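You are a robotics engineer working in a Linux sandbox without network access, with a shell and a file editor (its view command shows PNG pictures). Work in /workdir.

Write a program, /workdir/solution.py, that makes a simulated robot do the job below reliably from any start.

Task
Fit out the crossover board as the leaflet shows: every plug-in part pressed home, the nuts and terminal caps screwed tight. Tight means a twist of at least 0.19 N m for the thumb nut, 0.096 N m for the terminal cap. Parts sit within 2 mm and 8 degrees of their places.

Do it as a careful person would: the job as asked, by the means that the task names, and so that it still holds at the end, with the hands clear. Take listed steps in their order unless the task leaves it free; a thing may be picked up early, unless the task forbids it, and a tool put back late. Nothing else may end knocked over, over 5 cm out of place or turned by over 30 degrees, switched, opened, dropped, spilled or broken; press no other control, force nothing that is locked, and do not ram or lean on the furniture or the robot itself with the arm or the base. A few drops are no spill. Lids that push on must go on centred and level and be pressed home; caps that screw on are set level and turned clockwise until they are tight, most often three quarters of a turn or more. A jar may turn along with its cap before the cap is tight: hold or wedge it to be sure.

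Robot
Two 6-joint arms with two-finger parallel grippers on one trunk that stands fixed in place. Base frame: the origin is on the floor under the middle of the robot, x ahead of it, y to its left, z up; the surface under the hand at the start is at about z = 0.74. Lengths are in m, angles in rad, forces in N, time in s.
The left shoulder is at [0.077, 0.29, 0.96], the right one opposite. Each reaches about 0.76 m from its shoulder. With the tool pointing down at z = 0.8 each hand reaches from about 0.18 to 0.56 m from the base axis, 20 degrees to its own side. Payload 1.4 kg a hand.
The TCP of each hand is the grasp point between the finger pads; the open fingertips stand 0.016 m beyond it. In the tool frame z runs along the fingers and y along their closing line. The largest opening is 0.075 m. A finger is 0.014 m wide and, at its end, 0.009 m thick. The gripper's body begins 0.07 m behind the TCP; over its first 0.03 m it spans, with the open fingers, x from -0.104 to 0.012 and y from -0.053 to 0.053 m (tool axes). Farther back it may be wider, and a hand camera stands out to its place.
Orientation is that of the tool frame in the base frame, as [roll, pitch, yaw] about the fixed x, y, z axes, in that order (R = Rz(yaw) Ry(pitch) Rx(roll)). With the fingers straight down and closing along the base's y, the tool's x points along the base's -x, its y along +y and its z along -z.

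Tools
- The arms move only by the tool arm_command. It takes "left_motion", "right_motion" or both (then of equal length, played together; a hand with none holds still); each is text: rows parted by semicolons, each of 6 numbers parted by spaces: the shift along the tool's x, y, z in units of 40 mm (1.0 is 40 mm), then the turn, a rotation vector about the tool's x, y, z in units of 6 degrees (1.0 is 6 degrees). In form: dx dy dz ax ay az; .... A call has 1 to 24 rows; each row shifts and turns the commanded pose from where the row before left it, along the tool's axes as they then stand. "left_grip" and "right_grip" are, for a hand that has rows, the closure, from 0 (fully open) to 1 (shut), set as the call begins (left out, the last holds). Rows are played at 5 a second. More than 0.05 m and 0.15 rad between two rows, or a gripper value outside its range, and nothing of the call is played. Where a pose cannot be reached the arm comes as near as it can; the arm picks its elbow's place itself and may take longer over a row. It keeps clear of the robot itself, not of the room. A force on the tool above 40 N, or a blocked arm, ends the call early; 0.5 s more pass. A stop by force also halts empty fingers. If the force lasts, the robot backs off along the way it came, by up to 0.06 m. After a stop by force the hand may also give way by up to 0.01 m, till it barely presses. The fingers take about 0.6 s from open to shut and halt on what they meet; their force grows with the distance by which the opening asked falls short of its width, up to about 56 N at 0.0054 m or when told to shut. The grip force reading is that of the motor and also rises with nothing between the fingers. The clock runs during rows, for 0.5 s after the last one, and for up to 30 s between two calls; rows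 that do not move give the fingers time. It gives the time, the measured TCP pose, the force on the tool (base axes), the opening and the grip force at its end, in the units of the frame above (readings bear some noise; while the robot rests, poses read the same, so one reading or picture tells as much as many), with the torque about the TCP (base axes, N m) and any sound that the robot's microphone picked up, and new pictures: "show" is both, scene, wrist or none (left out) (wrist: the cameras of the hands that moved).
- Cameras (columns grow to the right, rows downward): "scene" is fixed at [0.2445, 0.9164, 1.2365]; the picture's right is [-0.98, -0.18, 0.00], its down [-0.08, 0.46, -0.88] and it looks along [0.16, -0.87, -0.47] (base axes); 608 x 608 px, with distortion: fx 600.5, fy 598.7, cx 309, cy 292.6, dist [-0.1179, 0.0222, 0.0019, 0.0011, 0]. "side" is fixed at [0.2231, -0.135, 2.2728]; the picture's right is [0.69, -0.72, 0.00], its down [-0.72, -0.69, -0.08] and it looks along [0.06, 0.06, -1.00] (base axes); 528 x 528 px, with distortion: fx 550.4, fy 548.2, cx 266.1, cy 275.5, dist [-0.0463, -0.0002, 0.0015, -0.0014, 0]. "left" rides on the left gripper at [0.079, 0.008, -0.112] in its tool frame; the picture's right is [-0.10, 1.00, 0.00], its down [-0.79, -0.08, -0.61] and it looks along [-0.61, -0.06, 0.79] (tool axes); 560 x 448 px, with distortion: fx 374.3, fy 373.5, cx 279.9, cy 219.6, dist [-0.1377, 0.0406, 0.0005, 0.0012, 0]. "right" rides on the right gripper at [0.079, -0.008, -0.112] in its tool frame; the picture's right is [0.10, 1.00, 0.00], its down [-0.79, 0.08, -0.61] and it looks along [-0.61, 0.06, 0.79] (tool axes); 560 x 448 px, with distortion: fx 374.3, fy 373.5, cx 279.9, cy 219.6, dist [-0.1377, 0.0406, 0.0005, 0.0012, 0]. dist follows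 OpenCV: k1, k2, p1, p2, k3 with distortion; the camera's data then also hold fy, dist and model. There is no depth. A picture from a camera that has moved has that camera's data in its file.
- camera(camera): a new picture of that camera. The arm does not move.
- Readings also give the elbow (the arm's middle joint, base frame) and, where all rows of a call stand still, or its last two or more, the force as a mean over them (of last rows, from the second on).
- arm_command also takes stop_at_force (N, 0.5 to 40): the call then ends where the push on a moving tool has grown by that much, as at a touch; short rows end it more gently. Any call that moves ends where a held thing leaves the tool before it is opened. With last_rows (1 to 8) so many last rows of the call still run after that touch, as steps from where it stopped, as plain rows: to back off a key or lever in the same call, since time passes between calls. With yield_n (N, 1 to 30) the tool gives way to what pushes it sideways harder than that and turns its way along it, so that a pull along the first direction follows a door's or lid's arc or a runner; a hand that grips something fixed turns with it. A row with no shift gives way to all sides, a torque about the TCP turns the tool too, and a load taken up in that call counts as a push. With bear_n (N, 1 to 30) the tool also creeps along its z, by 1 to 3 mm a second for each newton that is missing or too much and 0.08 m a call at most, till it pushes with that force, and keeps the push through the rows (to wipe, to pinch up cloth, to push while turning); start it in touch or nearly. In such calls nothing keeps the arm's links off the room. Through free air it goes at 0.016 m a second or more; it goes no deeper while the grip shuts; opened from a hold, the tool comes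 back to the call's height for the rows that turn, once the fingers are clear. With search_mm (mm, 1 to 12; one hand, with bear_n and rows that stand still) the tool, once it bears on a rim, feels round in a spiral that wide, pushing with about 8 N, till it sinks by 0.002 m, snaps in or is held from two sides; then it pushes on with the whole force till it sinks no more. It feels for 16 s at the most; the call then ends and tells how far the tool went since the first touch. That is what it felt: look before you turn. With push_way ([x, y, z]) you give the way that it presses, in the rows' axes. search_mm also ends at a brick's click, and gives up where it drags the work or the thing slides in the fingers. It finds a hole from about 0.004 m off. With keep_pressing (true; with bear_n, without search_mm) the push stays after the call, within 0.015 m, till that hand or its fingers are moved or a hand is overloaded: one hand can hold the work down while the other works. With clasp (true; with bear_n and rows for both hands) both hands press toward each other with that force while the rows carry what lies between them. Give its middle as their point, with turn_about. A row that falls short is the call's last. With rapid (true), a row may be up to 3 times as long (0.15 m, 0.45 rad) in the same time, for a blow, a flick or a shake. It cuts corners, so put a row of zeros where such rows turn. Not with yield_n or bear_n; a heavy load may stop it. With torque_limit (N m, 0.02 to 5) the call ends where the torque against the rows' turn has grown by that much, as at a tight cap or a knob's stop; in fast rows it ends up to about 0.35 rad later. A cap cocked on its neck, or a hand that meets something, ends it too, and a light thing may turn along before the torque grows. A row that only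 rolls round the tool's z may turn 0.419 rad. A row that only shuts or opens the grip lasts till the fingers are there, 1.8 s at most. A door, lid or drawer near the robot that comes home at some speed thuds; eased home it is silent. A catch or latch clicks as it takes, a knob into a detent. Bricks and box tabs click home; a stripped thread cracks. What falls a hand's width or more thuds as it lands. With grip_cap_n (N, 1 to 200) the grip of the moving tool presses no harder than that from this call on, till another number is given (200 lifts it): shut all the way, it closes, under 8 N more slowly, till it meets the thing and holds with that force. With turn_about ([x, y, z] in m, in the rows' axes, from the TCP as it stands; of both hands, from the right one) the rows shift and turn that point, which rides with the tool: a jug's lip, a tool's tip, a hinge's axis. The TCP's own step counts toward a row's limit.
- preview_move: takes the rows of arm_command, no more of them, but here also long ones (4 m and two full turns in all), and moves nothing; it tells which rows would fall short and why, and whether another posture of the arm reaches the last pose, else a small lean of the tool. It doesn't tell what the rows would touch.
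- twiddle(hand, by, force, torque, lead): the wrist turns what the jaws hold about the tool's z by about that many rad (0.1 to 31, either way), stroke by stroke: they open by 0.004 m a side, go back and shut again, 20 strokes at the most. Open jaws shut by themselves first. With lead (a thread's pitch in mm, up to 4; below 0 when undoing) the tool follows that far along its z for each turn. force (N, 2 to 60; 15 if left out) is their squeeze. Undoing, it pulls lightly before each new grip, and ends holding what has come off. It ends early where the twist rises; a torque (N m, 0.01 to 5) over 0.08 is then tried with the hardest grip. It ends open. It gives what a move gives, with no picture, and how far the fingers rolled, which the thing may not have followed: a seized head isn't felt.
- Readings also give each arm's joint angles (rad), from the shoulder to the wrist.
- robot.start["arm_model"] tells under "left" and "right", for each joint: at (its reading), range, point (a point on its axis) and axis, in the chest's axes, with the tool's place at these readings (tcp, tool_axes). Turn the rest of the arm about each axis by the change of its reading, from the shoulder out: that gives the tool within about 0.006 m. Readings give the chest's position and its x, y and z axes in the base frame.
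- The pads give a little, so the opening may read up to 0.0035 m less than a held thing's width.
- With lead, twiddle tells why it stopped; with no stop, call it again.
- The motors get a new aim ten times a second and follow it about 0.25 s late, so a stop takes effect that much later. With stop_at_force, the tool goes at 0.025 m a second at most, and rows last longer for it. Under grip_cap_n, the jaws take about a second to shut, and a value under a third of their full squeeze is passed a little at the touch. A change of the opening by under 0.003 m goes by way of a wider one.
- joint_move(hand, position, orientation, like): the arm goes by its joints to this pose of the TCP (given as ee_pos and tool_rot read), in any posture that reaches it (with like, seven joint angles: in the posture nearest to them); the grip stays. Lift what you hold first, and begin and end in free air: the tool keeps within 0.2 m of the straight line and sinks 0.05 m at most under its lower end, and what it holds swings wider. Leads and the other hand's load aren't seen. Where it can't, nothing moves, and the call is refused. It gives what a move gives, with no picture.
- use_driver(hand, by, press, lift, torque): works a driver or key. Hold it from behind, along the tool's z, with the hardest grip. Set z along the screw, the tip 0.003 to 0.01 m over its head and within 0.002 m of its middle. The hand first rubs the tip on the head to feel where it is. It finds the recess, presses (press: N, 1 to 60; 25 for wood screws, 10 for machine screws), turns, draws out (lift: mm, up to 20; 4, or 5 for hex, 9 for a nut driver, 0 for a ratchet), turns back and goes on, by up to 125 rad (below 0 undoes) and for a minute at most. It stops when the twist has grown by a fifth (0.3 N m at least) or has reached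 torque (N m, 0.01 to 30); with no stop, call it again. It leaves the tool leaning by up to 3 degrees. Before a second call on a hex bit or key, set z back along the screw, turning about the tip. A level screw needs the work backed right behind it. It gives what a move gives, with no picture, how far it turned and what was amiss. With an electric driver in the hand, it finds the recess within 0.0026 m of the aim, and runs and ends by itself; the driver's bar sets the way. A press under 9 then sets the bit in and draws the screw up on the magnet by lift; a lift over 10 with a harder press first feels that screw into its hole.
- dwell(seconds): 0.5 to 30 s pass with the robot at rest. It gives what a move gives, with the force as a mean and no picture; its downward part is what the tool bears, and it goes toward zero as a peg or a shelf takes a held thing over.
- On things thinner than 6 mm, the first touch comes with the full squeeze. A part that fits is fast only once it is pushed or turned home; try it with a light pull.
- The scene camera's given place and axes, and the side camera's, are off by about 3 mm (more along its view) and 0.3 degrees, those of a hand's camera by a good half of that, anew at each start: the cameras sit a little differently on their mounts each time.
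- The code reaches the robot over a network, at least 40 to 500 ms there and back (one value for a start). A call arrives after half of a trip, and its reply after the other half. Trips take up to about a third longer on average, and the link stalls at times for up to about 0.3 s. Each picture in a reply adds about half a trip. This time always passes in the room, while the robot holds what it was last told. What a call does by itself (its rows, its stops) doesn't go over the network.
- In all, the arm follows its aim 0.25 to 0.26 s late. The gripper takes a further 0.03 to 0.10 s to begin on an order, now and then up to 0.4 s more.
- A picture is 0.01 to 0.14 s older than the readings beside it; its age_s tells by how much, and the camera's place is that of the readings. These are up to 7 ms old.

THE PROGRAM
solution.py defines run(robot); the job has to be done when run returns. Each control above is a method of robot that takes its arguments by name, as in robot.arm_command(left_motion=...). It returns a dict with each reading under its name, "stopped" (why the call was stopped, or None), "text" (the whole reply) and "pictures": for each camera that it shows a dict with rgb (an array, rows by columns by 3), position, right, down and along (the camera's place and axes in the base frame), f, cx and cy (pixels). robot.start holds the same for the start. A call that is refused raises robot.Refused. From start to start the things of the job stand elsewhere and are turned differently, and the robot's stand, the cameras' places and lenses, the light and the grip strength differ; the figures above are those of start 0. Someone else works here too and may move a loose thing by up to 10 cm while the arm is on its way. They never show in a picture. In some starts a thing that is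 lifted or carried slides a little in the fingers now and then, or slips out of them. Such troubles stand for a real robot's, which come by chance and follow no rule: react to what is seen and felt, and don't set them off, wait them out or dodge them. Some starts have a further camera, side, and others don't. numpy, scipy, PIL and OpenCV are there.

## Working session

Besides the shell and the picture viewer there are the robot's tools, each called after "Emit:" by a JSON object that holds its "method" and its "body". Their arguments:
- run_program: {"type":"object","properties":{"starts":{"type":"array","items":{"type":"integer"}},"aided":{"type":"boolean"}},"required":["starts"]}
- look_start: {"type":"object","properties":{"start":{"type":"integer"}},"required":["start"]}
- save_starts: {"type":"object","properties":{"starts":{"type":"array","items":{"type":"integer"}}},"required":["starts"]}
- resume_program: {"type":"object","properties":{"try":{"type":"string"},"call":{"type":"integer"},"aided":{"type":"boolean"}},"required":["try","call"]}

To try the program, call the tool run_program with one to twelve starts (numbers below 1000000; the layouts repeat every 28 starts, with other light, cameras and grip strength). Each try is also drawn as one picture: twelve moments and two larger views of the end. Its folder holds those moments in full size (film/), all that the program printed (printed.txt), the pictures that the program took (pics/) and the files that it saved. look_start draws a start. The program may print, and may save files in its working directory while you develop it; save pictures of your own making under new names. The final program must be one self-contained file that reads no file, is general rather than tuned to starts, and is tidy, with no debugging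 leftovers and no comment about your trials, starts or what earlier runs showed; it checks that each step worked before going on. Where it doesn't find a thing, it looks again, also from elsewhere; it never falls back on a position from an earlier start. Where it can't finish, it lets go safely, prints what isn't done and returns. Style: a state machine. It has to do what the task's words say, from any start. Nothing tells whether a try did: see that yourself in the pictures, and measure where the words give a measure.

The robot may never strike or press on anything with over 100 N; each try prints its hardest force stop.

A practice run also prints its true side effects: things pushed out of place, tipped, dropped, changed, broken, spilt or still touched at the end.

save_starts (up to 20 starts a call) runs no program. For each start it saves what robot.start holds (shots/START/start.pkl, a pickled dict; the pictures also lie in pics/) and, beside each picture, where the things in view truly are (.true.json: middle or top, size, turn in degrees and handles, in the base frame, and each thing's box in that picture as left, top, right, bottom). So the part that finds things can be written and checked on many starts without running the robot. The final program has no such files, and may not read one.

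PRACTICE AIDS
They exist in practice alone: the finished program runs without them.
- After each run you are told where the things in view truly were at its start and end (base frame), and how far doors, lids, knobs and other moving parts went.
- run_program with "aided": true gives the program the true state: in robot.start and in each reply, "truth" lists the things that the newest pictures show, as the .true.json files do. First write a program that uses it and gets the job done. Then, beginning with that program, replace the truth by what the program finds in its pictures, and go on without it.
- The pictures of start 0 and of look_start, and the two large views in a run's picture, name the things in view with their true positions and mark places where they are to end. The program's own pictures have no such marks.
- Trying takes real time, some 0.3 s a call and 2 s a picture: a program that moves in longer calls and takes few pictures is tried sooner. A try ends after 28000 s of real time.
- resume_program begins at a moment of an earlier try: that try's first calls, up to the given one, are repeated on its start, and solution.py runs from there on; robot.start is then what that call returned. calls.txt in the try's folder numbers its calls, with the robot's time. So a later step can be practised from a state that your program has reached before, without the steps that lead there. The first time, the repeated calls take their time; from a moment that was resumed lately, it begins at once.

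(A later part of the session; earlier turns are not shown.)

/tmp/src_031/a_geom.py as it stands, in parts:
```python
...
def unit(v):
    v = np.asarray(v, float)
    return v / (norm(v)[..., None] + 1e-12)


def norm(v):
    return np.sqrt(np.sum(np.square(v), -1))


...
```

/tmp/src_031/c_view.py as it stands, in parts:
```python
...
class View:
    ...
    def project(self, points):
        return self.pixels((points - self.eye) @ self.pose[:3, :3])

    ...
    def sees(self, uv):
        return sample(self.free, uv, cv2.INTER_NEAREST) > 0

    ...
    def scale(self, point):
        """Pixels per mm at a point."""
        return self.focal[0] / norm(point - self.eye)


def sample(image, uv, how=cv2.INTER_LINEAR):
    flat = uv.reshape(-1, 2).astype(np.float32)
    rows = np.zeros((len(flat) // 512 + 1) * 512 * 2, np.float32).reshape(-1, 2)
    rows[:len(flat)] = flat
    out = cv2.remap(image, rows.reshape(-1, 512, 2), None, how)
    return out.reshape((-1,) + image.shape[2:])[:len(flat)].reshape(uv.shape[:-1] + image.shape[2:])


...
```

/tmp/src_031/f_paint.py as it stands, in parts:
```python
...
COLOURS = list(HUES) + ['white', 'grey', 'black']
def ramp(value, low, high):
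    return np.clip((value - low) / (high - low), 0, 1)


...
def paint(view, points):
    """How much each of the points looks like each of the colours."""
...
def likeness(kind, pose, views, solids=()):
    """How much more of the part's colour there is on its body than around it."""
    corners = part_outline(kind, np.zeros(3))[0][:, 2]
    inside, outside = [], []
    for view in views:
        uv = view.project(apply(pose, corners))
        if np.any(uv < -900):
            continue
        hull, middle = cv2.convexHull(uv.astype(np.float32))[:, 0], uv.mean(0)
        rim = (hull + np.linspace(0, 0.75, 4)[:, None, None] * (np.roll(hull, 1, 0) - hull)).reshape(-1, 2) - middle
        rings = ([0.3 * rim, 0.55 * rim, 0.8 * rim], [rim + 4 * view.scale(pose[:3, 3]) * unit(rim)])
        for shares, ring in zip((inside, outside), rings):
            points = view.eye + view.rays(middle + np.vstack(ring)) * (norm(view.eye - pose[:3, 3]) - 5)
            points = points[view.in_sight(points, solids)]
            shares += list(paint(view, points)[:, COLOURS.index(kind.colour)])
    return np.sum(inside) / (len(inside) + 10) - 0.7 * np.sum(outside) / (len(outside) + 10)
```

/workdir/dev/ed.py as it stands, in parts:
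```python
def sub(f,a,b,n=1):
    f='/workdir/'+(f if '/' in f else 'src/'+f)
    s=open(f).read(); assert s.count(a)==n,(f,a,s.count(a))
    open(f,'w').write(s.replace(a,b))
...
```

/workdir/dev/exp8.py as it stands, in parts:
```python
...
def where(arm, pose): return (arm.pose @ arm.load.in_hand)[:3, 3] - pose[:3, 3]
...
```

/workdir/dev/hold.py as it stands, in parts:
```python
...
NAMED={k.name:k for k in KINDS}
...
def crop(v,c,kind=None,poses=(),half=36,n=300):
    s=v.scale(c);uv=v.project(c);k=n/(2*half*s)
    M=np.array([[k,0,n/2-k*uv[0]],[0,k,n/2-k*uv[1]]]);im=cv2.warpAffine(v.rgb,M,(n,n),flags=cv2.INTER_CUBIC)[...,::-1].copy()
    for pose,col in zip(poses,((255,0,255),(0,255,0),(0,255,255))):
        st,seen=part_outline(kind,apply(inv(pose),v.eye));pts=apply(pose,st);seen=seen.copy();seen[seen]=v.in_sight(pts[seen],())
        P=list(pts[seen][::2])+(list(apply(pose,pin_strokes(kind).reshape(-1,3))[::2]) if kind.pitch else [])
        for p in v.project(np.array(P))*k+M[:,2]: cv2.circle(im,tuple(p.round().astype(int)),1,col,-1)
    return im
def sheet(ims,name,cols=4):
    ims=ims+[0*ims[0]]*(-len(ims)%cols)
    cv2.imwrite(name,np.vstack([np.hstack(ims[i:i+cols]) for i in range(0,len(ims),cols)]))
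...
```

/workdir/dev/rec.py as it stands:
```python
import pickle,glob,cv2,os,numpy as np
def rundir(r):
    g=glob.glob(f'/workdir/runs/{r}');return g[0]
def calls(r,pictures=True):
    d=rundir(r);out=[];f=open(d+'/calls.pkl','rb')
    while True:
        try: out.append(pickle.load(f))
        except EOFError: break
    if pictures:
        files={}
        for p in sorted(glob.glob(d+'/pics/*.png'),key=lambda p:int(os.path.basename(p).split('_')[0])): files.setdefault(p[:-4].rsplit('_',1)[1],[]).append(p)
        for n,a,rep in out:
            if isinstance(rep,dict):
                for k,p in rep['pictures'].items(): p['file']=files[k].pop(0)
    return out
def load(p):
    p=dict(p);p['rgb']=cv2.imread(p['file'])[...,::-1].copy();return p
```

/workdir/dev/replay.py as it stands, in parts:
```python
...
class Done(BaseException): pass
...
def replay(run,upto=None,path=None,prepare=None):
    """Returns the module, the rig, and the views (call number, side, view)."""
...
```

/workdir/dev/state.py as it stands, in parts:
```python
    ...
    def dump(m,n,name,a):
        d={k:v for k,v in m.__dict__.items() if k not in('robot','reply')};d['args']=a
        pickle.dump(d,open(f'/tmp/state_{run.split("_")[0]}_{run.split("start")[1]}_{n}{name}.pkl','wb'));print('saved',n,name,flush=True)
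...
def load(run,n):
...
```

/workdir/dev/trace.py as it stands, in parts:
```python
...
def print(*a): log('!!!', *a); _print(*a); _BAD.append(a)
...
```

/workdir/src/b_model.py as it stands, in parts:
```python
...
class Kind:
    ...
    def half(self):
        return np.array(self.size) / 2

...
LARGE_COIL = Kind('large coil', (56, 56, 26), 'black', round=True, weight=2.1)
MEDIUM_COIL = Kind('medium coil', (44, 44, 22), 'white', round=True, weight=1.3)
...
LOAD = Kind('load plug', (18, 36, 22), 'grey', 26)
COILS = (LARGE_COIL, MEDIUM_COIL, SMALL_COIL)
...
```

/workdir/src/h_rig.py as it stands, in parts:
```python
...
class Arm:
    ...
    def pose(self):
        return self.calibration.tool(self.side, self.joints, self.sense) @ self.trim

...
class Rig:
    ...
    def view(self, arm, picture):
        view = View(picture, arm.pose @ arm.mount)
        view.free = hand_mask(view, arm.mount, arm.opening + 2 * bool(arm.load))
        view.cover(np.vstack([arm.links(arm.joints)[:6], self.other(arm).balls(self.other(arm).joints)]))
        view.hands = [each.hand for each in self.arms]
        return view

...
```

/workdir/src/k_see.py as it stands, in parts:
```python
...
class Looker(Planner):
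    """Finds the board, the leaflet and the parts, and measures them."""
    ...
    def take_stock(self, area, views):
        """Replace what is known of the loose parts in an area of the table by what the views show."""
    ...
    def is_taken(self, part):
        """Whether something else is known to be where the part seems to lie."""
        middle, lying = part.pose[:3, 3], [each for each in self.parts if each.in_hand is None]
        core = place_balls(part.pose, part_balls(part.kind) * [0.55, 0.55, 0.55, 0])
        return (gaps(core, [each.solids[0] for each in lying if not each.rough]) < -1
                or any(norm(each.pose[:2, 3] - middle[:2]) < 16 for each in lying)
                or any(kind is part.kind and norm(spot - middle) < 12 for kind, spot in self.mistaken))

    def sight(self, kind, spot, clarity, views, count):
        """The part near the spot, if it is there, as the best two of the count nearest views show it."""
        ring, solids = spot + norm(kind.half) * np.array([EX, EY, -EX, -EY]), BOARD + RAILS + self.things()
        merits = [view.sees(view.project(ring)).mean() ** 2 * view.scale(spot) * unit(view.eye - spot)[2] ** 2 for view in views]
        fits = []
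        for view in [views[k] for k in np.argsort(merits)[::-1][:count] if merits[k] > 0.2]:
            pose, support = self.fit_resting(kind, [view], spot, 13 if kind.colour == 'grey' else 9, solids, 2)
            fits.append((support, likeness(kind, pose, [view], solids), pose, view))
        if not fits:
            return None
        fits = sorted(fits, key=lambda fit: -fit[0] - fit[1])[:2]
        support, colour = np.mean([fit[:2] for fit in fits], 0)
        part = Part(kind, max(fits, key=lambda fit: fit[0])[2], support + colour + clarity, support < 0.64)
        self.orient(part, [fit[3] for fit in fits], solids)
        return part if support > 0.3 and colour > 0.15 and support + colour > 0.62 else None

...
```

```bash
cd /workdir; cat dev/state.py; cat src/f_paint.py | sed -n 1,70p; grep -n "stock" runs/034_start11/log.txt | sed -n '1p;$p' | cut -c1-900; grep -n "medium" runs/034_start11/log.txt | tail -12 | cut -c1-200
```

```text
"""Replay a run and pickle the rig's state (at calls, or on entering methods) so it can be loaded under the current sources."""
import sys,pickle,io,copy,numpy as np
sys.path[:0]=['/workdir/dev','/workdir/src']
def save(run,uptos,methods=()):
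    import replay as RP
    def prepare(S,R):
        def hook(cls,name,always):
            old=getattr(cls,name)
            def new(self,*a,**k):
                if always or R.n in uptos: dump(self,R.n,name*always,a if always else ())
                return old(self,*a,**k)
            setattr(cls,name,new)
        hook(S.Rig,'call',False);hook(S.Mover,'picture',False)
        for name in methods: hook(S.Fitter,name,True)
    def dump(m,n,name,a):
        d={k:v for k,v in m.__dict__.items() if k not in('robot','reply')};d['args']=a
        pickle.dump(d,open(f'/tmp/state_{run.split("_")[0]}_{run.split("start")[1]}_{n}{name}.pkl','wb'));print('saved',n,name,flush=True)
    RP.replay(run,max(uptos),prepare=prepare)
def load(run,n):
    import n_main as N, replay as RP,os
    class U(pickle.Unpickler):
        def find_class(s,mod,name): return getattr(N,name) if mod=='sol' else super().find_class(mod,name)
    f=f'/tmp/state_{run.split("_")[0]}_{run.split("start")[1]}_{n}.pkl'
    d=U(open(f if os.path.exists(f) else f'/tmp/state_{run[:3]}_{n}.pkl','rb')).load()
    m=N.Fitter.__new__(N.Fitter);m.__dict__.update(d);m.robot=RP.Replay(run) if os.path.exists(f'/workdir/runs/{run}/pics') else None
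    def fix(x):
        if isinstance(x,N.Place): return next(q for q in N.PLACES if (q.x,q.y,q.z)==(x.x,x.y,x.z))
        if isinstance(x,N.Kind): return next(k for k in N.KINDS if k.name==x.name)
        if isinstance(x,N.Part): x.kind=fix(x.kind);x.place=fix(x.place)
        return x
    for p in m.parts+m.spares: fix(p)
    c=m.calibration
    if 'foot' not in c.arms['left']:
        old=N.inv(c.arms['base']);c.state=np.zeros(64);c.state[:2]=(old[:2,3]-c.USUAL[:2])/70;c.arms=c.unpack(c.state);c.fit(8)
    m.args=[fix(a) for a in d.get('args',())]
    return m
if __name__=='__main__': save(sys.argv[1],[int(a) for a in sys.argv[2:] if a.isdigit()],[a for a in sys.argv[2:] if not a.isdigit()])
from f_fit import *


# ------------------------------------------------- telling things by their colour

HUES = {'red': (1, 9, 0.4), 'orange': (21.5, 4.5, 0.55), 'brass': (39.5, 4, 0.5), 'yellow': (47, 5, 0.6),
        'green': (139, 20, 0.3), 'blue': (225, 12, 0.42), 'purple': (268, 16, 0.3)}
COLOURS = list(HUES) + ['white', 'grey', 'black']


def ramp(value, low, high):
    return np.clip((value - low) / (high - low), 0, 1)


@lru_cache(5)
def tones(view):
    """Pictures of hue, saturation and value (the table's is one), of neutrality, of detail and of the light around."""
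    pixels = view.rgb[::5, ::5][view.free[::5, ::5] > 0].astype(np.float32)
    plain = pixels[(np.ptp(pixels, axis=1) < 0.2 * pixels.max(1)) & (pixels.max(1) > 80) & (pixels.max(1) < 252)]
    table = np.median(plain, 0) if len(plain) > 300 else np.float32([170] * 3)
    hsv = cv2.cvtColor(cv2.GaussianBlur(view.rgb.astype(np.float32), (0, 0), 0.7) / table, cv2.COLOR_RGB2HSV)
    neutral = ramp(hsv[..., 1] * np.minimum(hsv[..., 2] / 0.4, 1), 0.24, 0.14)
    fine = np.log(hsv[..., 2] + 0.1)
    detail = np.abs(fine - cv2.GaussianBlur(fine, (0, 0), 2)) * cv2.erode(neutral * view.free, np.ones((5, 5)))
    around = np.where((view.free > 0) & (neutral > 0.5), 100 * hsv[..., 2], 95)[::4, ::4].clip(65, 255).astype(np.uint8)
    return hsv, neutral, cv2.GaussianBlur(detail, (0, 0), 2), cv2.medianBlur(around, 25)


def paint(view, points):
    """How much each of the points looks like each of the colours."""
    hsv, neutral, detail, around = tones(view)
    uv = view.project(points)
    hue, strength, value = np.moveaxis(sample(hsv, uv, cv2.INTER_NEAREST), -1, 0)
    relative = 100 * value / np.maximum(sample(around, uv / 4), 1)
    neutral, detail = sample(neutral, uv), sample(detail, uv)
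    shares = [ramp(np.abs(wrap(hue - middle, 360)), 1.4 * width, 0.7 * width) * ramp(strength, least - 0.12, least)
              * ramp(value, 0.12, 0.25) for middle, width, least in HUES.values()]
    shares += [neutral * ramp(relative, 1.05, 1.22), neutral * ramp(detail, 0.008, 0.025) * ramp(value, 0.3, 0.5),
               neutral * ramp(value, 0.65, 0.5) * ramp(relative, 0.8, 0.6)]
    return np.stack(shares, -1)


def colour_maps(views, grid, solids):
    """How much of each colour the views show at each point of the grid, and how well they show the point at all."""
    total, weights = np.zeros(grid.shape[:-1] + (len(COLOURS),), np.float32), np.zeros(grid.shape[:-1], np.float32)
    for view in views:
        way = view.eye - grid
        weight = ramp(way[..., 2] / norm(way), 0.55, 0.8) * ramp(norm(way), 520, 300) * view.sees(view.project(grid))
        for solid in solids:
            near = (weight > 0) & np.all(np.abs(grid - solid.centre)[..., :2] < solid.extent[:2] + 3 * solid.extent[2] + 12, -1)
            weight[near] *= ~solid.hides(view.eye, grid[near], 2.5)
        seen = weight > 0
        if seen.any():
            total[seen] += weight[seen, None] * paint(view, grid[seen])
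            weights += weight
    return total, weights


def colour_spots(kind, total, weights, grid, count):
    """The middles of the patches that have the part's colour and about its size, and how clear they are."""
    radius = kind.half[1:].mean() if kind.pitch else kind.half[0]
    amount, weight = (cv2.GaussianBlur(image, (0, 0), 0.5 * radius / (grid[1, 0, 0] - grid[0, 0, 0]))
                      for image in (total[..., COLOURS.index(kind.colour)].copy(), weights))
    share, spots = amount / (weight + 0.15) * (weights > 0.05), []
    while share.max() > 0.25 and len(spots) < count:
        spots.append((grid.reshape(-1, 3)[np.argmax(share)], share.max()))
        share[norm(grid - spots[-1][0]) < 1.8 * radius] = 0
    return spots


3:    stock 37 [('tweete', [110.0, 248.0], 2.5), ('box ca', [192.0, 320.0], 2.5), ('thumb ', [232.0, -206.0], 2.5), ('small ', [126.0, -363.0], 2.5), ('thumb ', [-29.0, -232.0], 2.4), ('link p', [169.0, 261.0], 2.4), ('power ', [-109.0, 208.0], 2.3), ('film c', [-40.0, 527.0], 2.2), ('film c', [-99.0, 441.0], 2.2), ('thumb ', [24.0, -175.0], 2.1), ('red te', [-97.0, -210.0], 2.1), ('can ca', [134.0, 132.0], 1.5), ('large ', [-50.0, -314.0], 2.5), ('cement', [-6.0, 423.0], 2.2), ('cement', [5.0, 193.0], 1.7), ('medium', [278.0, 593.0], 1.3), ('black ', [-115.0, -67.0], 2.1), ('load p', [-132.0, 21.0], 1.7)]
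582:    stock 26 [('thumb ', [-30.0, -233.0], 2.1), ('medium', [-21.0, -427.0], 2.1)]
576:    measure medium coil 2 False [-148.8, 114.1, 5.8] up [-1.0, 0.0, 0.0] score -0.06 rough oriented
577:    measure medium coil 3 False [-148.8, 114.1, 5.8] up [-1.0, 0.0, 0.0] score -0.06 rough oriented
578:#842 t1978 cpu105 SEARCH medium coil
580:#850 t1993 cpu106 LOCATE medium coil
581:#850 t1993 cpu106 SEARCH medium coil
582:    stock 26 [('thumb ', [-30.0, -233.0], 2.1), ('medium', [-21.0, -427.0], 2.1)]
583:#887 t2072 cpu110 LOCATE medium coil
584:    measure medium coil 2 True [-20.4, -427.3, -4.4] up [0.01, -0.0, 1.0] score 1.25 rough oriented
585:    measure medium coil 3 True [-20.3, -427.5, -3.4] up [0.03, 0.12, 0.99] score 1.09  oriented
596:!!! FIT: the medium coil has moved in the fingers
614:    seen medium True 1 0.73 0.72 [-0.1, 0.1, 0.3] h 0.0 TRUE [-0.2, -0.6, 0.4] yaw 25 tilt 0 vs 0
652:    seen medium True 2 0.78 0.52 [0.0, -0.4, -0.2] h 0.0 TRUE [-0.2, -0.7, 0.4] yaw 25 tilt 0 vs 0
```

```bash
cd /workdir; python dev/state.py 034_start11 49 take_stock 2>&1 | tail -3; cat > dev/t114.py <<'E'
import sys;sys.path[:0]=['/workdir/dev','/workdir/src']
import state
from hold import *
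m=state.load('034_start11','48take_stock');area,views=m.args
spot=np.array([-21,-427,-5.]);ims=[]
for i,v in enumerate(views):
    uv=v.project(spot)
    if np.all(uv>0) and uv[0]<560 and uv[1]<448:
        ring=spot+np.array([[x,y,11] for x in(-14,0,14) for y in(-14,0,14) if x or y])
        p=paint(v,ring).mean(0)
        print(i,bool(v.sees(uv)),round(norm(v.eye-spot)),round(unit(v.eye-spot)[2],2),dict(zip(COLOURS[-3:],p[-3:].round(2))))
        im=v.rgb[...,::-1].copy();cv2.circle(im,tuple(uv.astype(int)),50,(0,0,255),1);ims.append(cv2.resize(im,None,fx=.75,fy=.75))
sheet(ims[:6],'/workdir/dev/t.png',3)
E
python dev/t114.py
```

```text
saved 48 take_stock
saved 49 
saved 49 
21 True 346 0.85 {'white': np.float32(0.17), 'grey': np.float32(0.2), 'black': np.float32(0.0)}
23 False 301 0.79 {'white': np.float32(0.0), 'grey': np.float32(0.0), 'black': np.float32(1.0)}
24 True 283 0.83 {'white': np.float32(0.08), 'grey': np.float32(0.12), 'black': np.float32(0.25)}
25 False 342 0.83 {'white': np.float32(0.0), 'grey': np.float32(0.0), 'black': np.float32(0.38)}
27 True 281 0.86 {'white': np.float32(0.2), 'grey': np.float32(0.09), 'black': np.float32(0.0)}
28 False 257 0.98 {'white': np.float32(0.06), 'grey': np.float32(0.01), 'black': np.float32(0.62)}
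33 False 824 0.3 {'white': np.float32(0.0), 'grey': np.float32(0.0), 'black': np.float32(0.0)}
35 True 301 0.9 {'white': np.float32(1.0), 'grey': np.float32(0.5), 'black': np.float32(0.0)}
36 False 327 0.83 {'white': np.float32(0.12), 'grey': np.float32(0.0), 'black': np.float32(0.88)}
```

View /workdir/dev/t.png

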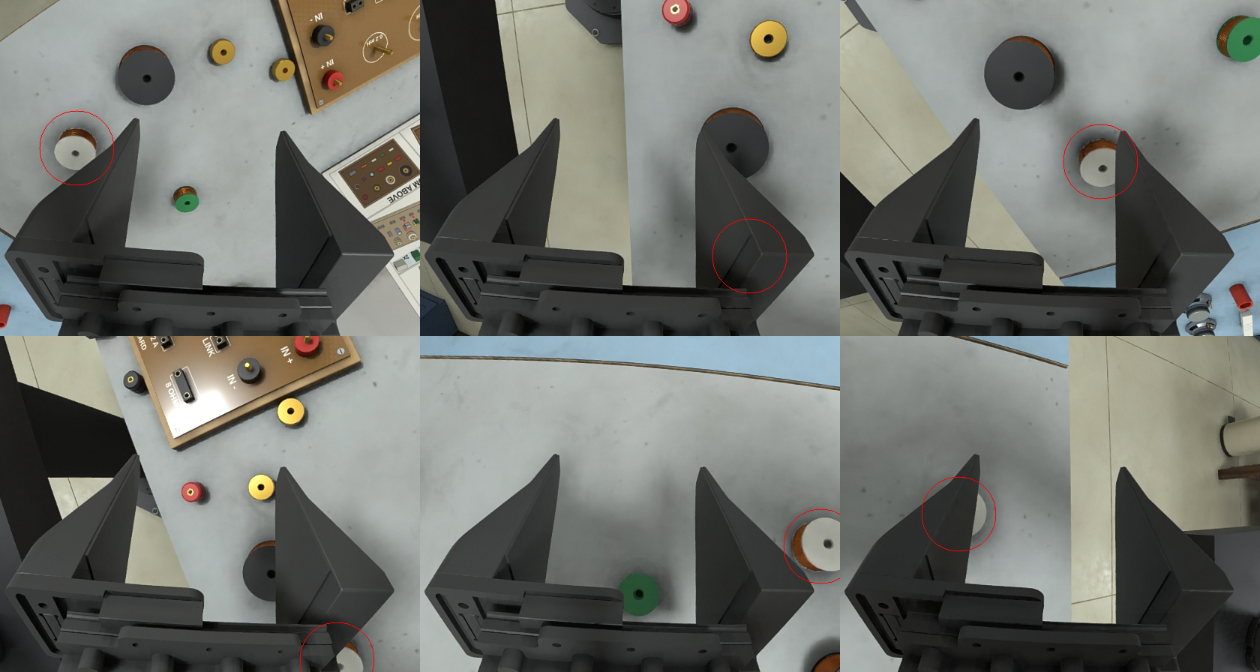

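```bash
cd /workdir; for d in runs/*; do [ -d $d/pics ] && echo -n "$(basename $d) "; done; echo; ls /tmp/*.pkl | wc -l; du -sh /tmp 2>/dev/null; cat dev/replay.py | head -50; ls dev | tr '\n' ' '
```

```text
002_start1 028_start23 028_start26 028_start3 028_start5 028_start6 028_start8 029_start6 030_start6 031_start1 031_start10 031_start11 031_start4 031_start6 031_start7 032_start1 032_start10 032_start12 032_start15 032_start4 032_start7 033_start0 033_start2 033_start3 033_start5 033_start6 033_start8 033_start9 034_start11 034_start13 034_start14 034_start16 034_start17 034_start18 
128
64M	/tmp
import sys,os,importlib.util,tempfile
sys.path.insert(0,'/workdir/dev')
from rec import calls,load
import numpy as np
class Done(BaseException): pass
class Replay:
    class Refused(Exception): pass
    def __init__(s,run,upto=None):
        s.C=calls(run);s.n=0;s.upto=upto or len(s.C)-1;s.start=s.full(0)
    def full(s,n):
        r=dict(s.C[n][2]);r['pictures']={k:load(p) for k,p in r['pictures'].items()};return r
    def __getattr__(s,name):
        def call(**a):
            if s.n>=s.upto: raise Done()
            s.n+=1
            if s.C[s.n][0]!=name: print('DIVERGED at',s.n,s.C[s.n][0],name);raise Done()
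            if isinstance(s.C[s.n][2],str): raise s.Refused(s.C[s.n][2])
            return s.full(s.n)
        return call
def module(path):
    spec=importlib.util.spec_from_file_location('sol',path);S=importlib.util.module_from_spec(spec);sys.modules['sol']=S;spec.loader.exec_module(S);return S
def replay(run,upto=None,path=None,prepare=None):
    """Returns the module, the rig, and the views (call number, side, view)."""
    d=f'/workdir/runs/{run}';S=module(path or d+'/solution.py');R=Replay(run,upto);rigs=[];views=[]
    init,view=S.Rig.__init__,S.Rig.view
    def init2(self,*a): rigs.append(self);init(self,*a)
    def view2(self,arm,p): v=view(self,arm,p);v.file=p['file'];views.append((R.n,arm.side,v));return v
    S.Rig.__init__,S.Rig.view=init2,view2
    if prepare: prepare(S,R)
    here=os.getcwd();os.makedirs('/tmp/replay',exist_ok=True);os.chdir('/tmp/replay')
    try: S.run(R)
    except Done: pass
    os.chdir(here);return S,rigs[0],views
aid.py around.py ba1.py base0.py base1.py build.py cam.py canset.py cl.py cs.py data.py ed.py exp1.py exp10.py exp11.py exp12.py exp2.py exp3.py exp4.py exp5.py exp6.py exp7.py exp8.py exp9.py fake.py fv.py fv2.py harness.py hold.py kcal.py kcal2.py kcal3.py kin0.py lag.py last.py layouts.pkl layouts.py masks.pkl meas.py meas2.py mont.py mos.py moved.py only.py plansim.py plot.py rec.py replay.py sdata.py seq.py sheet.py sheet_a.png sheet_b.png sheet_c.png sight.py state.py stats.py t.png t1.png t1.py t10.py t100.py t101.py t102.py t103.py t104.py t105.py t106.py t107.py t108.py t109.py t11.py t110.py t111.py t112.py t113.py t114.py t12.py t13.py t14.py t15.py t16.py t17.py t18.py t19.py t2.pkl t2.png t2.py t20.py t21.py t22.py t23.py t24.py t3.png t3.py t30.py t31.py t32.py t33.py t34.py t35.py t36.py t37.py t38.py t39.py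 t4.py t40.py t41.py t42.py t43.py t44.py t45.py t46.py t5.py t50.py t51.py t52.py t53.py t54.py t55.py t56.py t57.py t58.py t59.py t6.py t60.py t61.py t62.py t63.py t64.py t65.py t66.py t67.py t68.py t69.py t7.py t70.py t71.py t72.py t73.py t74.py t75.py t76.py t77.py t78.py t79.py t8.py t80.py t81.py t82.py t83.py t9.py t90.py t91.py t92.py t93.py t94.py t95.py t96.py t97.py t98.py t99.py t_track.py trace.py vdata.py 
```

```bash
cd /workdir; mkdir -p /tmp/stock; cat > dev/stockset.py <<'E'
"""Pickle the state at the first take_stock of runs: python dev/stockset.py RUN..."""
import sys,pickle,os
sys.path[:0]=['/workdir/dev','/workdir/src']
import replay as RP
for run in sys.argv[1:]:
    f=f'/tmp/state_{run[:3]}_{run.split("start")[1]}_stock.pkl'
    if os.path.exists(f): continue
    def prepare(S,R):
        def new(m,area,views):
            for v in views: v.__dict__.pop('light',None)
            d={k:v for k,v in m.__dict__.items() if k not in('robot','reply')};d['args']=(area,views)
            pickle.dump(d,open(f,'wb'));raise RP.Done()
        S.Looker.take_stock=new
    RP.replay(run,prepare=prepare);print(run,os.path.exists(f),end='; ',flush=True)
E
R=($(for d in runs/02[89]* runs/03*; do [ -d $d/pics ] && basename $d; done)); (python dev/stockset.py ${R[@]:0:17} & python dev/stockset.py ${R[@]:17}; wait) 2>&1 | tail -5; du -sh /tmp; sed -n 7,27p src/c_view.py
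```

```text
  File "/workdir/dev/rec.py", line 5, in calls
    d=rundir(r);out=[];f=open(d+'/calls.pkl','rb')
                         ~~~~^^^^^^^^^^^^^^^^^^^^^
FileNotFoundError: [Errno 2] No such file or directory: '/workdir/runs/029_start6/calls.pkl'
033_start6 True; 033_start8 True; 033_start9 True; 034_start11 True; 034_start13 True; 034_start14 True; 034_start16 True; 034_start17 True; 034_start18 True; 837M	/tmp
class View:
    """A picture, with its camera's pose in the board frame, a mask of what the gripper leaves free,
    and the things that may stand in the way."""

    def __init__(self, picture, pose):
        self.rgb = np.ascontiguousarray(picture['rgb'])
        self.pose = pose
        self.focal = np.array([picture['f'], picture.get('fy', picture['f'])])
        self.centre = np.array([picture['cx'], picture['cy']])
        self.dist = np.array(picture.get('dist', np.zeros(5)), float)
        self.free = np.ones(self.rgb.shape[:2], np.uint8)
        self.hands = []

    @property
    @lru_cache(5)
    def light(self):
        return np.log(self.rgb.astype(np.float32) + 25)

    @property
    def eye(self):
        return self.pose[:3, 3]du: cannot read directory '/tmp/bash_tool_7a6ba93a-0973-4b8c-adf7-0d1d3c243116': Permission denied
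```

```bash
cd /workdir; R=($(for d in runs/03[1-3]*; do [ -f $d/calls.pkl ] && basename $d; done)); (python dev/stockset.py ${R[@]:0:6} & python dev/stockset.py ${R[@]:6}; wait) 2>&1 | tail -3; ls /tmp/state_*_stock.pkl | wc -l
cat > dev/stockeval.py <<'E'
"""Run take_stock on the pickled first surveys and compare with the layouts' truth."""
import sys;sys.path[:0]=['/workdir/dev','/workdir/src']
import state,glob,time
from hold import *
L=pickle.load(open('/workdir/dev/layouts.pkl','rb'))
def sets():
    out=[]
    for f in sorted(glob.glob('/tmp/state_*_stock.pkl')):
        _,r,s,_=f.split('_');out.append(f'{r}_start{s}')
    return out
def truth(run):
    bx,by,leaf,T=L[int(run.split('start')[1])%28]
    return [(NAMED[t['name']],1000*np.array(t['centre'])-[bx,by,756]) for t in T]
def get(run):
    import replay;old=replay.Replay;replay.Replay=lambda r:None
    m=state.load(run,'stock');replay.Replay=old;return m
if __name__=='__main__':
    S=sets();k,n=(int(sys.argv[1]),2) if len(sys.argv)>1 else (0,1)
    for run in S[k::n]:
        m=get(run);t0=time.process_time();m.take_stock(*m.args);T=truth(run);out=[]
        for kind,c in T:
            P=[p for p in m.parts if norm((p.pose[:3,3]-c)[:2])<15]
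            if not P: out.append(f'MISS {kind.name} {c[:2].round()}')
            elif P[0].kind is not kind: out.append(f'{kind.name} as {P[0].kind.name}')
        for p in m.parts:
            if 'cap' not in p.kind.name.split() and not any(norm((p.pose[:3,3]-c)[:2])<15 for _,c in T): out.append(f'FALSE {p.kind.name} {p.pose[:2,3].round()} {p.score:.2f}')
        med=[round(p.score,2) for p in m.parts if p.kind is MEDIUM_COIL];sp=max([p.score for p in m.spares if p.kind is MEDIUM_COIL],default=0)
        print(run,len(m.parts),f'cpu {time.process_time()-t0:.0f} medium',*med,f'spare {sp:.2f}',out,flush=True)
E
(python dev/stockeval.py 0 > /tmp/s0.txt 2>&1 & python dev/stockeval.py 1 > /tmp/s1.txt 2>&1; wait); sort /tmp/s0.txt /tmp/s1.txt | cut -c1-250
```

```text
032_start1 True; 031_start1 True; 031_start10 True; 032_start10 True; 031_start11 True; 032_start12 True; 031_start4 True; 031_start6 True; 031_start7 True; 32
    S=sets();k,n=(int(sys.argv[1]),2) if len(sys.argv)>1 else (0,1)
    S=sets();k,n=(int(sys.argv[1]),2) if len(sys.argv)>1 else (0,1)
    ^^^^^^^
    ^^^^^^^
    _,r,s,_=f.split('_');out.append(f'{r}_start{s}')
    _,r,s,_=f.split('_');out.append(f'{r}_start{s}')
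  File "/workdir/dev/stockeval.py", line 18, in <module>
  File "/workdir/dev/stockeval.py", line 18, in <module>
  File "/workdir/dev/stockeval.py", line 9, in sets
  File "/workdir/dev/stockeval.py", line 9, in sets
Traceback (most recent call last):
Traceback (most recent call last):
ValueError: too many values to unpack (expected 4)
ValueError: too many values to unpack (expected 4)
```

```bash
cd /workdir; rm /tmp/state_034_11_48take_stock.pkl /tmp/state_034_11_49.pkl; (python dev/stockeval.py 0 > /tmp/s0.txt 2>&1 & python dev/stockeval.py 1 > /tmp/s1.txt 2>&1; wait); sort /tmp/s0.txt /tmp/s1.txt | cut -c1-250
```

```text
028_start23 17 cpu 6 medium 2.44 spare 1.23 ['MISS thumb nut [-124. -351.]']
028_start26 18 cpu 6 medium 2.24 spare 1.07 []
028_start3 18 cpu 6 medium 2.24 spare 1.32 []
028_start5 18 cpu 6 medium 2.26 spare 1.52 ['cement resistor as load plug', 'load plug as cement resistor']
028_start6 17 cpu 7 medium 2.17 spare 1.27 ['MISS small coil [ 306. -270.]']
028_start8 18 cpu 7 medium 2.29 spare 0.00 ['MISS large coil [ -37. -300.]', 'FALSE large coil [ -29. -320.] 1.12']
031_start1 18 cpu 6 medium 1.93 spare 1.01 []
031_start10 18 cpu 6 medium 2.04 spare 0.00 []
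031_start11 18 cpu 7 medium 2.41 spare 1.10 []
031_start4 18 cpu 6 medium 1.79 spare 0.00 []
031_start6 16 cpu 7 medium 2.05 spare 1.21 ['MISS small coil [ 306. -270.]', 'load plug as black terminal cap']
031_start7 18 cpu 6 medium 1.85 spare 1.05 []
032_start1 18 cpu 6 medium 2.45 spare 0.98 []
032_start10 18 cpu 6 medium 2.32 spare 1.19 []
032_start12 18 cpu 6 medium 2.26 spare 1.61 []
032_start15 18 cpu 6 medium 2.15 spare 1.52 []
032_start4 17 cpu 6 medium 2.27 spare 0.00 ['MISS thumb nut [-123.    0.]']
032_start7 18 cpu 6 medium 2.09 spare 1.40 []
033_start0 18 cpu 7 medium 2.31 spare 1.13 []
033_start2 18 cpu 6 medium 2.01 spare 0.00 []
033_start3 18 cpu 7 medium 2.27 spare 1.14 []
033_start5 18 cpu 7 medium 1.65 spare 1.14 []
033_start6 18 cpu 7 medium 1.95 spare 1.25 []
033_start8 18 cpu 7 medium 2.37 spare 1.12 []
033_start9 18 cpu 6 medium 2.33 spare 1.24 []
034_start11 18 cpu 8 medium 1.28 spare 1.27 ['MISS medium coil [ -21. -427.]', 'FALSE medium coil [278. 593.] 1.28']
034_start13 18 cpu 7 medium 2.14 spare 1.43 []
034_start14 18 cpu 9 medium 2.12 spare 1.10 []
034_start16 18 cpu 7 medium 2.14 spare 0.00 []
034_start17 16 cpu 8 medium 1.77 spare 1.19 ['MISS load plug [-31. 169.]', 'MISS thumb nut [-102. -394.]']
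034_start18 18 cpu 7 medium 1.85 spare 1.25 []
```

```bash
cd /workdir; cat > dev/t115.py <<'E'
import sys;sys.path[:0]=['/workdir/dev','/workdir/src']
from stockeval import *
ims=[]
for run,spot,col in [('028_start23',(-124,-351,-8),'brass'),('032_start4',(-123,0,-8),'brass'),('034_start17',(-102,-394,-8),'brass'),('028_start8',(-37,-300,0),'black'),('034_start17',(-31,169,0),'grey'),('031_start6',(-0,0,0),'grey')]:
    m=get(run);area,views=m.args;spot=np.array(spot,float)
    if run=='031_start6': spot=[c for k,c in truth(run) if k is LOAD][0]
    V=sorted([v for v in views if v.sees(v.project(spot))],key=lambda v:-v.scale(spot)*unit(v.eye-spot)[2]**2)[:6];row=[]
    for v in V:
        ring=spot+np.array([[x,y,0] for x in(-6,0,6) for y in(-6,0,6) if x or y])
        im=crop(v,spot,half=45,n=200);cv2.putText(im,f'{paint(v,ring).mean(0)[COLOURS.index(col)]:.2f} d{norm(v.eye-spot):.0f} e{unit(v.eye-spot)[2]:.2f}',(3,14),0,0.5,(0,0,255),1);row.append(im)
    ims+=row+[np.zeros((200,200,3),np.uint8)]*(6-len(row))
sheet(ims,'/workdir/dev/t.png',6)
E
python dev/t115.py
```

```text
(no output)
```

View /workdir/dev/t.png

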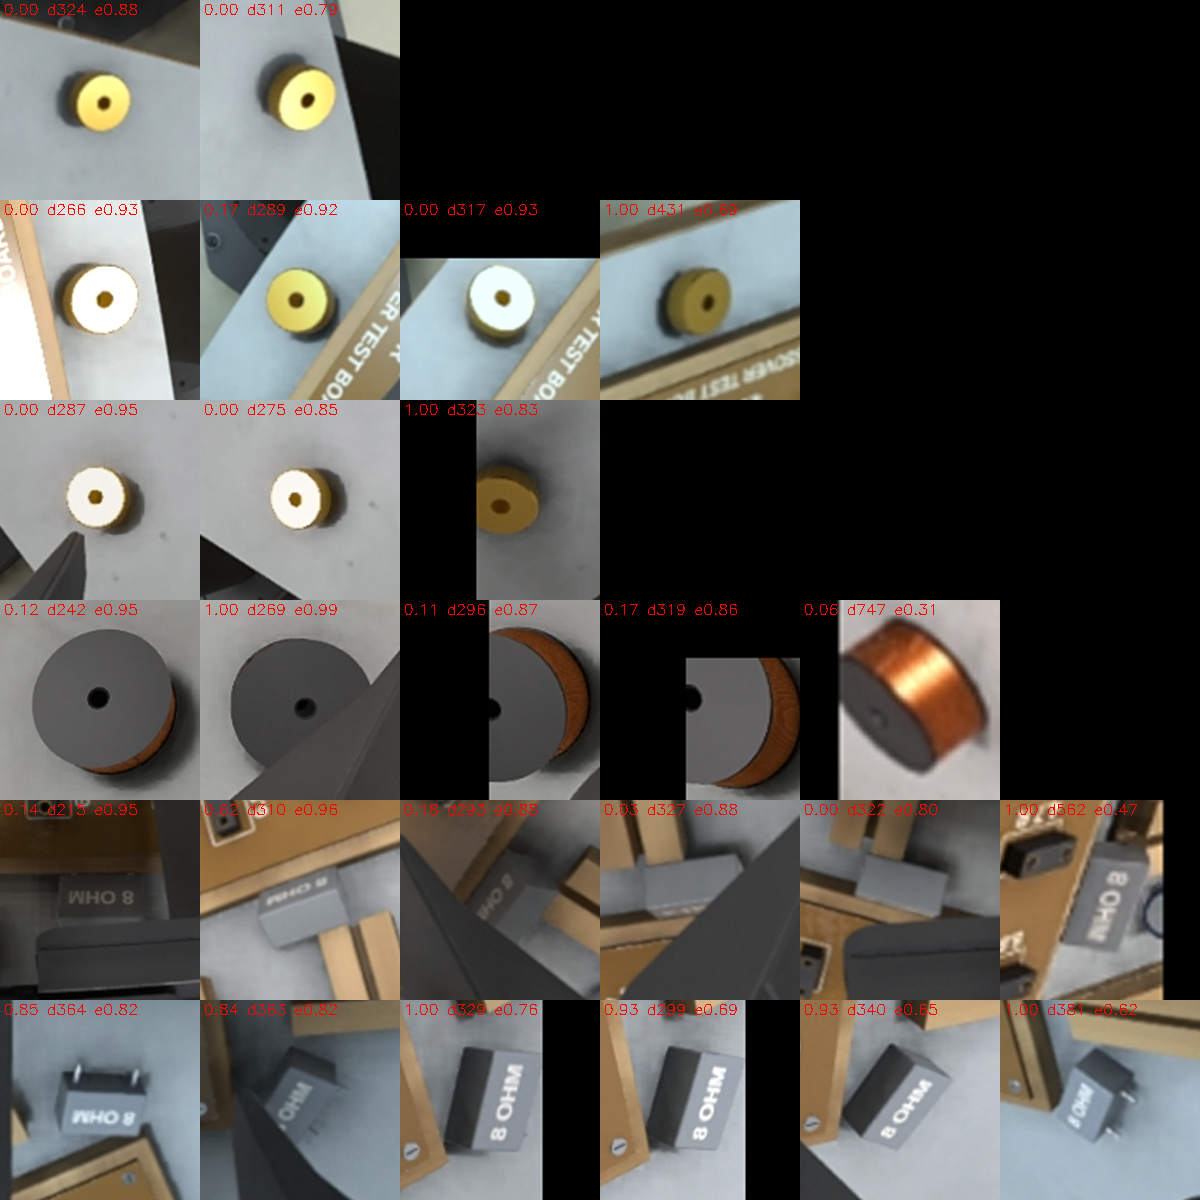

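```bash
cd /workdir; grep -n "COLOURS\|paint(" src/*.py; cat > /tmp/e.py <<'E'
import sys;sys.path.insert(0,'/workdir/dev')
from ed import *
sub('f_paint.py','''    return np.stack(shares, -1)

''','''    red, _, blue = np.moveaxis(sample(view.rgb, uv), -1, 0)
    glare = ramp(red, 225, 245) * np.where(red - 40.0 > blue, np.abs(hue - 50) < 16, 0.4 * (blue > 225))
    shares[COLOURS.index('brass')] = np.maximum(shares[COLOURS.index('brass')], glare)
    return np.stack(shares, -1)


def own_colour(kind, shares):
    """Of the shares of all colours, that which the part has; a coil also has the orange of its wire."""
    return shares[..., COLOURS.index(kind.colour)] + shares[..., COLOURS.index('orange')] * (kind in COILS)

''')
sub('f_paint.py',"(total[..., COLOURS.index(kind.colour)].copy(), weights)","(own_colour(kind, total), weights)")
sub('f_paint.py',"list(paint(view, points)[:, COLOURS.index(kind.colour)])","list(own_colour(kind, paint(view, points)))")
sub('f_paint.py','''"""How much each of the points looks like each of the colours."""''','''"""How much each of the points looks like each of the colours; in the lamp's glare brass looks yellow or white."""''')
sub('k_see.py',"13 if kind.colour == 'grey' else 9","13 if kind is LOAD or kind in COILS else 9")
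E
python /tmp/e.py; sed -n 76,83p src/c_view.py; (python dev/stockeval.py 0 > /tmp/s0.txt 2>&1 & python dev/stockeval.py 1 > /tmp/s1.txt 2>&1; wait); sort /tmp/s0.txt /tmp/s1.txt | cut -c1-250
```

```text
src/f_paint.py:8:COLOURS = list(HUES) + ['white', 'grey', 'black']
src/f_paint.py:29:def paint(view, points):
src/f_paint.py:45:    total, weights = np.zeros(grid.shape[:-1] + (len(COLOURS),), np.float32), np.zeros(grid.shape[:-1], np.float32)
src/f_paint.py:54:            total[seen] += weight[seen, None] * paint(view, grid[seen])
src/f_paint.py:63:                      for image in (total[..., COLOURS.index(kind.colour)].copy(), weights))
src/f_paint.py:85:            shares += list(paint(view, points)[:, COLOURS.index(kind.colour)])
def sample(image, uv, how=cv2.INTER_LINEAR):
    flat = uv.reshape(-1, 2).astype(np.float32)
    rows = np.zeros((len(flat) // 512 + 1) * 512 * 2, np.float32).reshape(-1, 2)
    rows[:len(flat)] = flat
    out = cv2.remap(image, rows.reshape(-1, 512, 2), None, how)
    return out.reshape((-1,) + image.shape[2:])[:len(flat)].reshape(uv.shape[:-1] + image.shape[2:])


028_start23 18 cpu 7 medium 2.45 spare 1.21 []
028_start26 18 cpu 6 medium 2.31 spare 1.01 []
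028_start3 18 cpu 6 medium 2.3 spare 1.32 ['cement resistor as load plug', 'MISS load plug [-127.   79.]', 'FALSE cement resistor [ 157. -144.] 1.86']
028_start5 18 cpu 7 medium 2.33 spare 1.56 ['cement resistor as load plug', 'load plug as cement resistor']
028_start6 18 cpu 7 medium 2.3 spare 1.12 ['large coil as small coil', 'MISS small coil [ 306. -270.]']
028_start8 18 cpu 7 medium 2.36 spare 0.90 ['MISS large coil [ -37. -300.]', 'FALSE large coil [ -19. -312.] 1.20']
031_start1 18 cpu 8 medium 2.03 spare 1.01 []
031_start10 18 cpu 7 medium 2.2 spare 0.00 []
031_start11 18 cpu 8 medium 2.43 spare 1.11 []
031_start4 18 cpu 7 medium 1.86 spare 0.00 []
031_start6 16 cpu 9 medium 2.18 spare 1.38 ['MISS small coil [ 306. -270.]', 'load plug as black terminal cap']
031_start7 18 cpu 7 medium 1.88 spare 1.07 []
032_start1 18 cpu 8 medium 2.49 spare 0.00 []
032_start10 18 cpu 8 medium 2.33 spare 1.15 []
032_start12 18 cpu 7 medium 2.3 spare 1.37 []
032_start15 18 cpu 9 medium 2.24 spare 1.39 []
032_start4 17 cpu 7 medium 2.35 spare 0.00 ['box capacitor as thumb nut', 'MISS thumb nut [-123.    0.]']
032_start7 18 cpu 9 medium 2.08 spare 1.44 []
033_start0 18 cpu 9 medium 2.36 spare 1.14 []
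033_start2 18 cpu 8 medium 2.07 spare 0.00 []
033_start3 18 cpu 9 medium 2.35 spare 1.11 []
033_start5 18 cpu 8 medium 1.71 spare 1.10 []
033_start6 18 cpu 9 medium 2.17 spare 1.32 []
033_start8 18 cpu 9 medium 2.39 spare 1.23 []
033_start9 18 cpu 8 medium 2.47 spare 1.27 []
034_start11 18 cpu 10 medium 1.57 spare 1.28 []
034_start13 18 cpu 8 medium 2.11 spare 1.33 []
034_start14 18 cpu 10 medium 2.15 spare 0.92 []
034_start16 18 cpu 8 medium 2.23 spare 0.00 []
034_start17 17 cpu 8 medium 1.89 spare 0.00 ['MISS load plug [-31. 169.]']
034_start18 18 cpu 7 medium 1.97 spare 1.48 []
```

```bash
cd /workdir; cat > dev/t116.py <<'E'
import sys;sys.path[:0]=['/workdir/dev','/workdir/src']
from stockeval import *
import k_see
old=Looker.sight
def sight(m,kind,spot,clarity,views,count):
    p=old(m,kind,spot,clarity,views,count)
    if any(w in kind.name for w in W): print('  ',kind.name,count,spot[:2].round(),f'{clarity:.2f}',p and (p.pose[:3,3].round(),round(p.score,2)),[k.name for k,c in T if norm((c-spot)[:2])<30])
    return p
Looker.sight=sight
for a in sys.argv[1:]:
    run,W=a.split(':');W=W.split(',');T=truth(run);print(run);m=get(run);m.take_stock(*m.args)
E
python dev/t116.py 032_start4:nut,box 028_start3:cement,load,medium 028_start8:large 028_start6:small,large | cut -c1-150
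```

```text
032_start4
   thumb nut 2 [ -35. -200.] 0.80 (array([ -35., -198.,  -11.]), np.float64(2.56)) ['thumb nut']
   thumb nut 2 [-131.  430.] 0.77 (array([-136.,  437.,   -4.]), np.float64(1.99)) ['box capacitor']
   thumb nut 2 [-104. -344.] 0.51 (array([-102., -340.,   -8.]), np.float64(1.99)) ['thumb nut']
   thumb nut 2 [-122.   -2.] 0.45 (array([-122.,   -0.,  -10.]), np.float64(1.78)) ['thumb nut']
   thumb nut 2 [-41. 370.] 0.44 (array([-48., 370.,  12.]), np.float64(1.38)) []
   thumb nut 2 [-41. 346.] 0.36 (array([-50., 356.,  -3.]), np.float64(1.19)) []
   box capacitor 2 [-128.  436.] 0.39 (array([-134.,  429.,  -10.]), np.float64(1.32)) ['box capacitor']
   box capacitor 2 [ -35. -197.] 0.33 (array([ -32., -200.,  -10.]), np.float64(1.1)) ['thumb nut']
028_start3
   medium coil 2 [ 148. -131.] 0.77 (array([ 145., -132.,   -5.]), np.float64(2.3)) ['medium coil']
   medium coil 2 [  4. 199.] 0.52 (array([ 14., 200.,  -5.]), np.float64(1.35)) ['cement resistor']
   medium coil 2 [-134.   19.] 0.48 (array([-138.,   23.,    6.]), np.float64(1.32)) []
   medium coil 2 [ 220. -278.] 0.44 (array([ 231., -268.,    6.]), np.float64(1.07)) ['large coil']
   medium coil 2 [190. 250.] 0.36 (array([183., 252.,   6.]), np.float64(1.12)) ['cement resistor']
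   medium coil 2 [-131.  151.] 0.36 (array([-123.,  142.,    6.]), np.float64(1.26)) []
   cement resistor 2 [ 160. -134.] 0.85 (array([ 157., -144.,  -10.]), np.float64(1.86)) ['medium coil']
   cement resistor 2 [  7. 199.] 0.79 (array([  4., 196., -10.]), np.float64(2.38)) ['cement resistor']
   cement resistor 2 [ 136. -134.] 0.69 (array([ 137., -131.,  -11.]), np.float64(1.61)) ['medium coil']
   cement resistor 2 [-131.   22.] 0.62 None []
   cement resistor 2 [190. 250.] 0.55 (array([188., 252., -10.]), np.float64(1.72)) ['cement resistor']
   cement resistor 2 [ 148. -113.] 0.51 (array([ 139., -123.,   -4.]), np.float64(1.39)) ['medium coil']
   cement resistor 2 [-134.  -50.] 0.45 None []
   load plug 2 [187. 250.] 0.81 (array([189., 255.,   2.]), np.float64(1.87)) ['cement resistor']
   load plug 2 [-125.   73.] 0.70 (array([-128.,   74.,   -7.]), np.float64(1.7)) ['load plug']
   load plug 2 [ 283. -275.] 0.41 None []
   load plug 2 [ 283. -302.] 0.38 None []
   load plug 2 [199. 274.] 0.38 (array([196., 261.,  -5.]), np.float64(1.28)) ['cement resistor']
   load plug 2 [ 133. -362.] 0.32 None []
028_start8
   large coil 2 [ -23. -326.] 0.46 (array([ -19., -312.,   12.]), np.float64(1.2)) ['large coil']
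   large coil 2 [ 226. -329.] 0.35 None []
   large coil 2 [ -47. -281.] 0.25 (array([ -33., -289.,   12.]), np.float64(0.9)) ['large coil']
028_start6
   small coil 2 [160. 496.] 0.68 (array([161., 499.,   0.]), np.float64(1.89)) ['tweeter fuse']
   small coil 2 [103. 478.] 0.61 (array([103., 482.,   1.]), np.float64(1.96)) ['power resistor']
   small coil 2 [  46. -233.] 0.31 (array([  47., -249.,    1.]), np.float64(1.0)) ['large coil']
   large coil 2 [  79. -260.] 0.57 (array([  66., -251.,   -2.]), np.float64(1.65)) ['large coil']
   large coil 2 [ 76. 199.] 0.54 (array([ 81., 190.,  -3.]), np.float64(1.43)) ['load plug']
   large coil 2 [ -26. -308.] 0.34 None []
   large coil 2 [ 205. -116.] 0.26 (array([ 219., -110.,   12.]), np.float64(1.02)) []
   large coil 2 [ 25. 181.] 0.26 None []
```

```bash
cd /workdir; cat > /tmp/e.py <<'E'
import sys;sys.path.insert(0,'/workdir/dev')
from ed import *
sub('f_paint.py',"np.where(red - 40.0 > blue, np.abs(hue - 50) < 16, 0.4 * (blue > 225))","np.where(red - 40.0 > blue, (np.abs(hue - 50) < 16) * ramp(blue, 50, 80), 0.4 * (blue > 225))")
sub('f_paint.py','''    """Of the shares of all colours, that which the part has; a coil also has the orange of its wire."""
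    return shares[..., COLOURS.index(kind.colour)] + shares[..., COLOURS.index('orange')] * (kind in COILS)
''','''    """Of the shares of all colours, that which the part has; the colourless coils also show by the orange of their wire."""
    return shares[..., COLOURS.index(kind.colour)] + shares[..., COLOURS.index('orange')] * (kind in (LARGE_COIL, MEDIUM_COIL))
''')
sub('k_see.py',"13 if kind is LOAD or kind in COILS else 9","13 if kind is LOAD else max(9, 0.8 * kind.half[0])")
sub('k_see.py',"norm(each.pose[:2, 3] - middle[:2]) < 16 for each in lying)","norm(each.pose[:2, 3] - middle[:2]) < max(16, each.kind.half[0]) for each in lying)")
E
python /tmp/e.py; (python dev/stockeval.py 0 > /tmp/s0.txt 2>&1 & python dev/stockeval.py 1 > /tmp/s1.txt 2>&1; wait); sort /tmp/s0.txt /tmp/s1.txt | cut -c1-250
```

```text
028_start23 18 cpu 7 medium 2.45 spare 1.11 []
028_start26 18 cpu 7 medium 2.31 spare 0.00 []
028_start3 18 cpu 6 medium 2.34 spare 1.14 []
028_start5 18 cpu 7 medium 2.33 spare 1.28 ['cement resistor as load plug', 'load plug as cement resistor']
028_start6 17 cpu 7 medium 2.3 spare 1.01 ['MISS small coil [ 306. -270.]']
028_start8 18 cpu 7 medium 2.36 spare 0.95 []
031_start1 18 cpu 7 medium 2.03 spare 1.15 []
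031_start10 18 cpu 7 medium 2.2 spare 0.00 []
031_start11 18 cpu 7 medium 2.43 spare 0.00 []
031_start4 18 cpu 7 medium 1.86 spare 1.01 []
031_start6 16 cpu 8 medium 2.18 spare 1.20 ['MISS small coil [ 306. -270.]', 'load plug as black terminal cap']
031_start7 18 cpu 6 medium 1.88 spare 1.26 []
032_start1 18 cpu 8 medium 2.49 spare 0.00 []
032_start10 18 cpu 7 medium 2.33 spare 0.00 []
032_start12 18 cpu 7 medium 2.3 spare 1.36 []
032_start15 18 cpu 8 medium 2.24 spare 1.39 []
032_start4 18 cpu 7 medium 2.35 spare 0.00 []
032_start7 18 cpu 7 medium 2.08 spare 1.44 []
033_start0 18 cpu 8 medium 2.36 spare 1.03 []
033_start2 18 cpu 7 medium 2.07 spare 0.00 []
033_start3 18 cpu 8 medium 2.35 spare 1.07 []
033_start5 18 cpu 8 medium 1.71 spare 1.07 []
033_start6 18 cpu 8 medium 2.17 spare 0.00 []
033_start8 18 cpu 8 medium 2.39 spare 1.01 []
033_start9 18 cpu 7 medium 2.47 spare 0.00 []
034_start11 18 cpu 8 medium 1.57 spare 1.03 []
034_start13 18 cpu 7 medium 2.11 spare 1.33 []
034_start14 18 cpu 9 medium 2.15 spare 0.00 []
034_start16 18 cpu 7 medium 2.23 spare 0.00 []
034_start17 17 cpu 8 medium 1.89 spare 0.00 ['MISS load plug [-31. 169.]']
034_start18 18 cpu 7 medium 1.97 spare 1.48 []
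```

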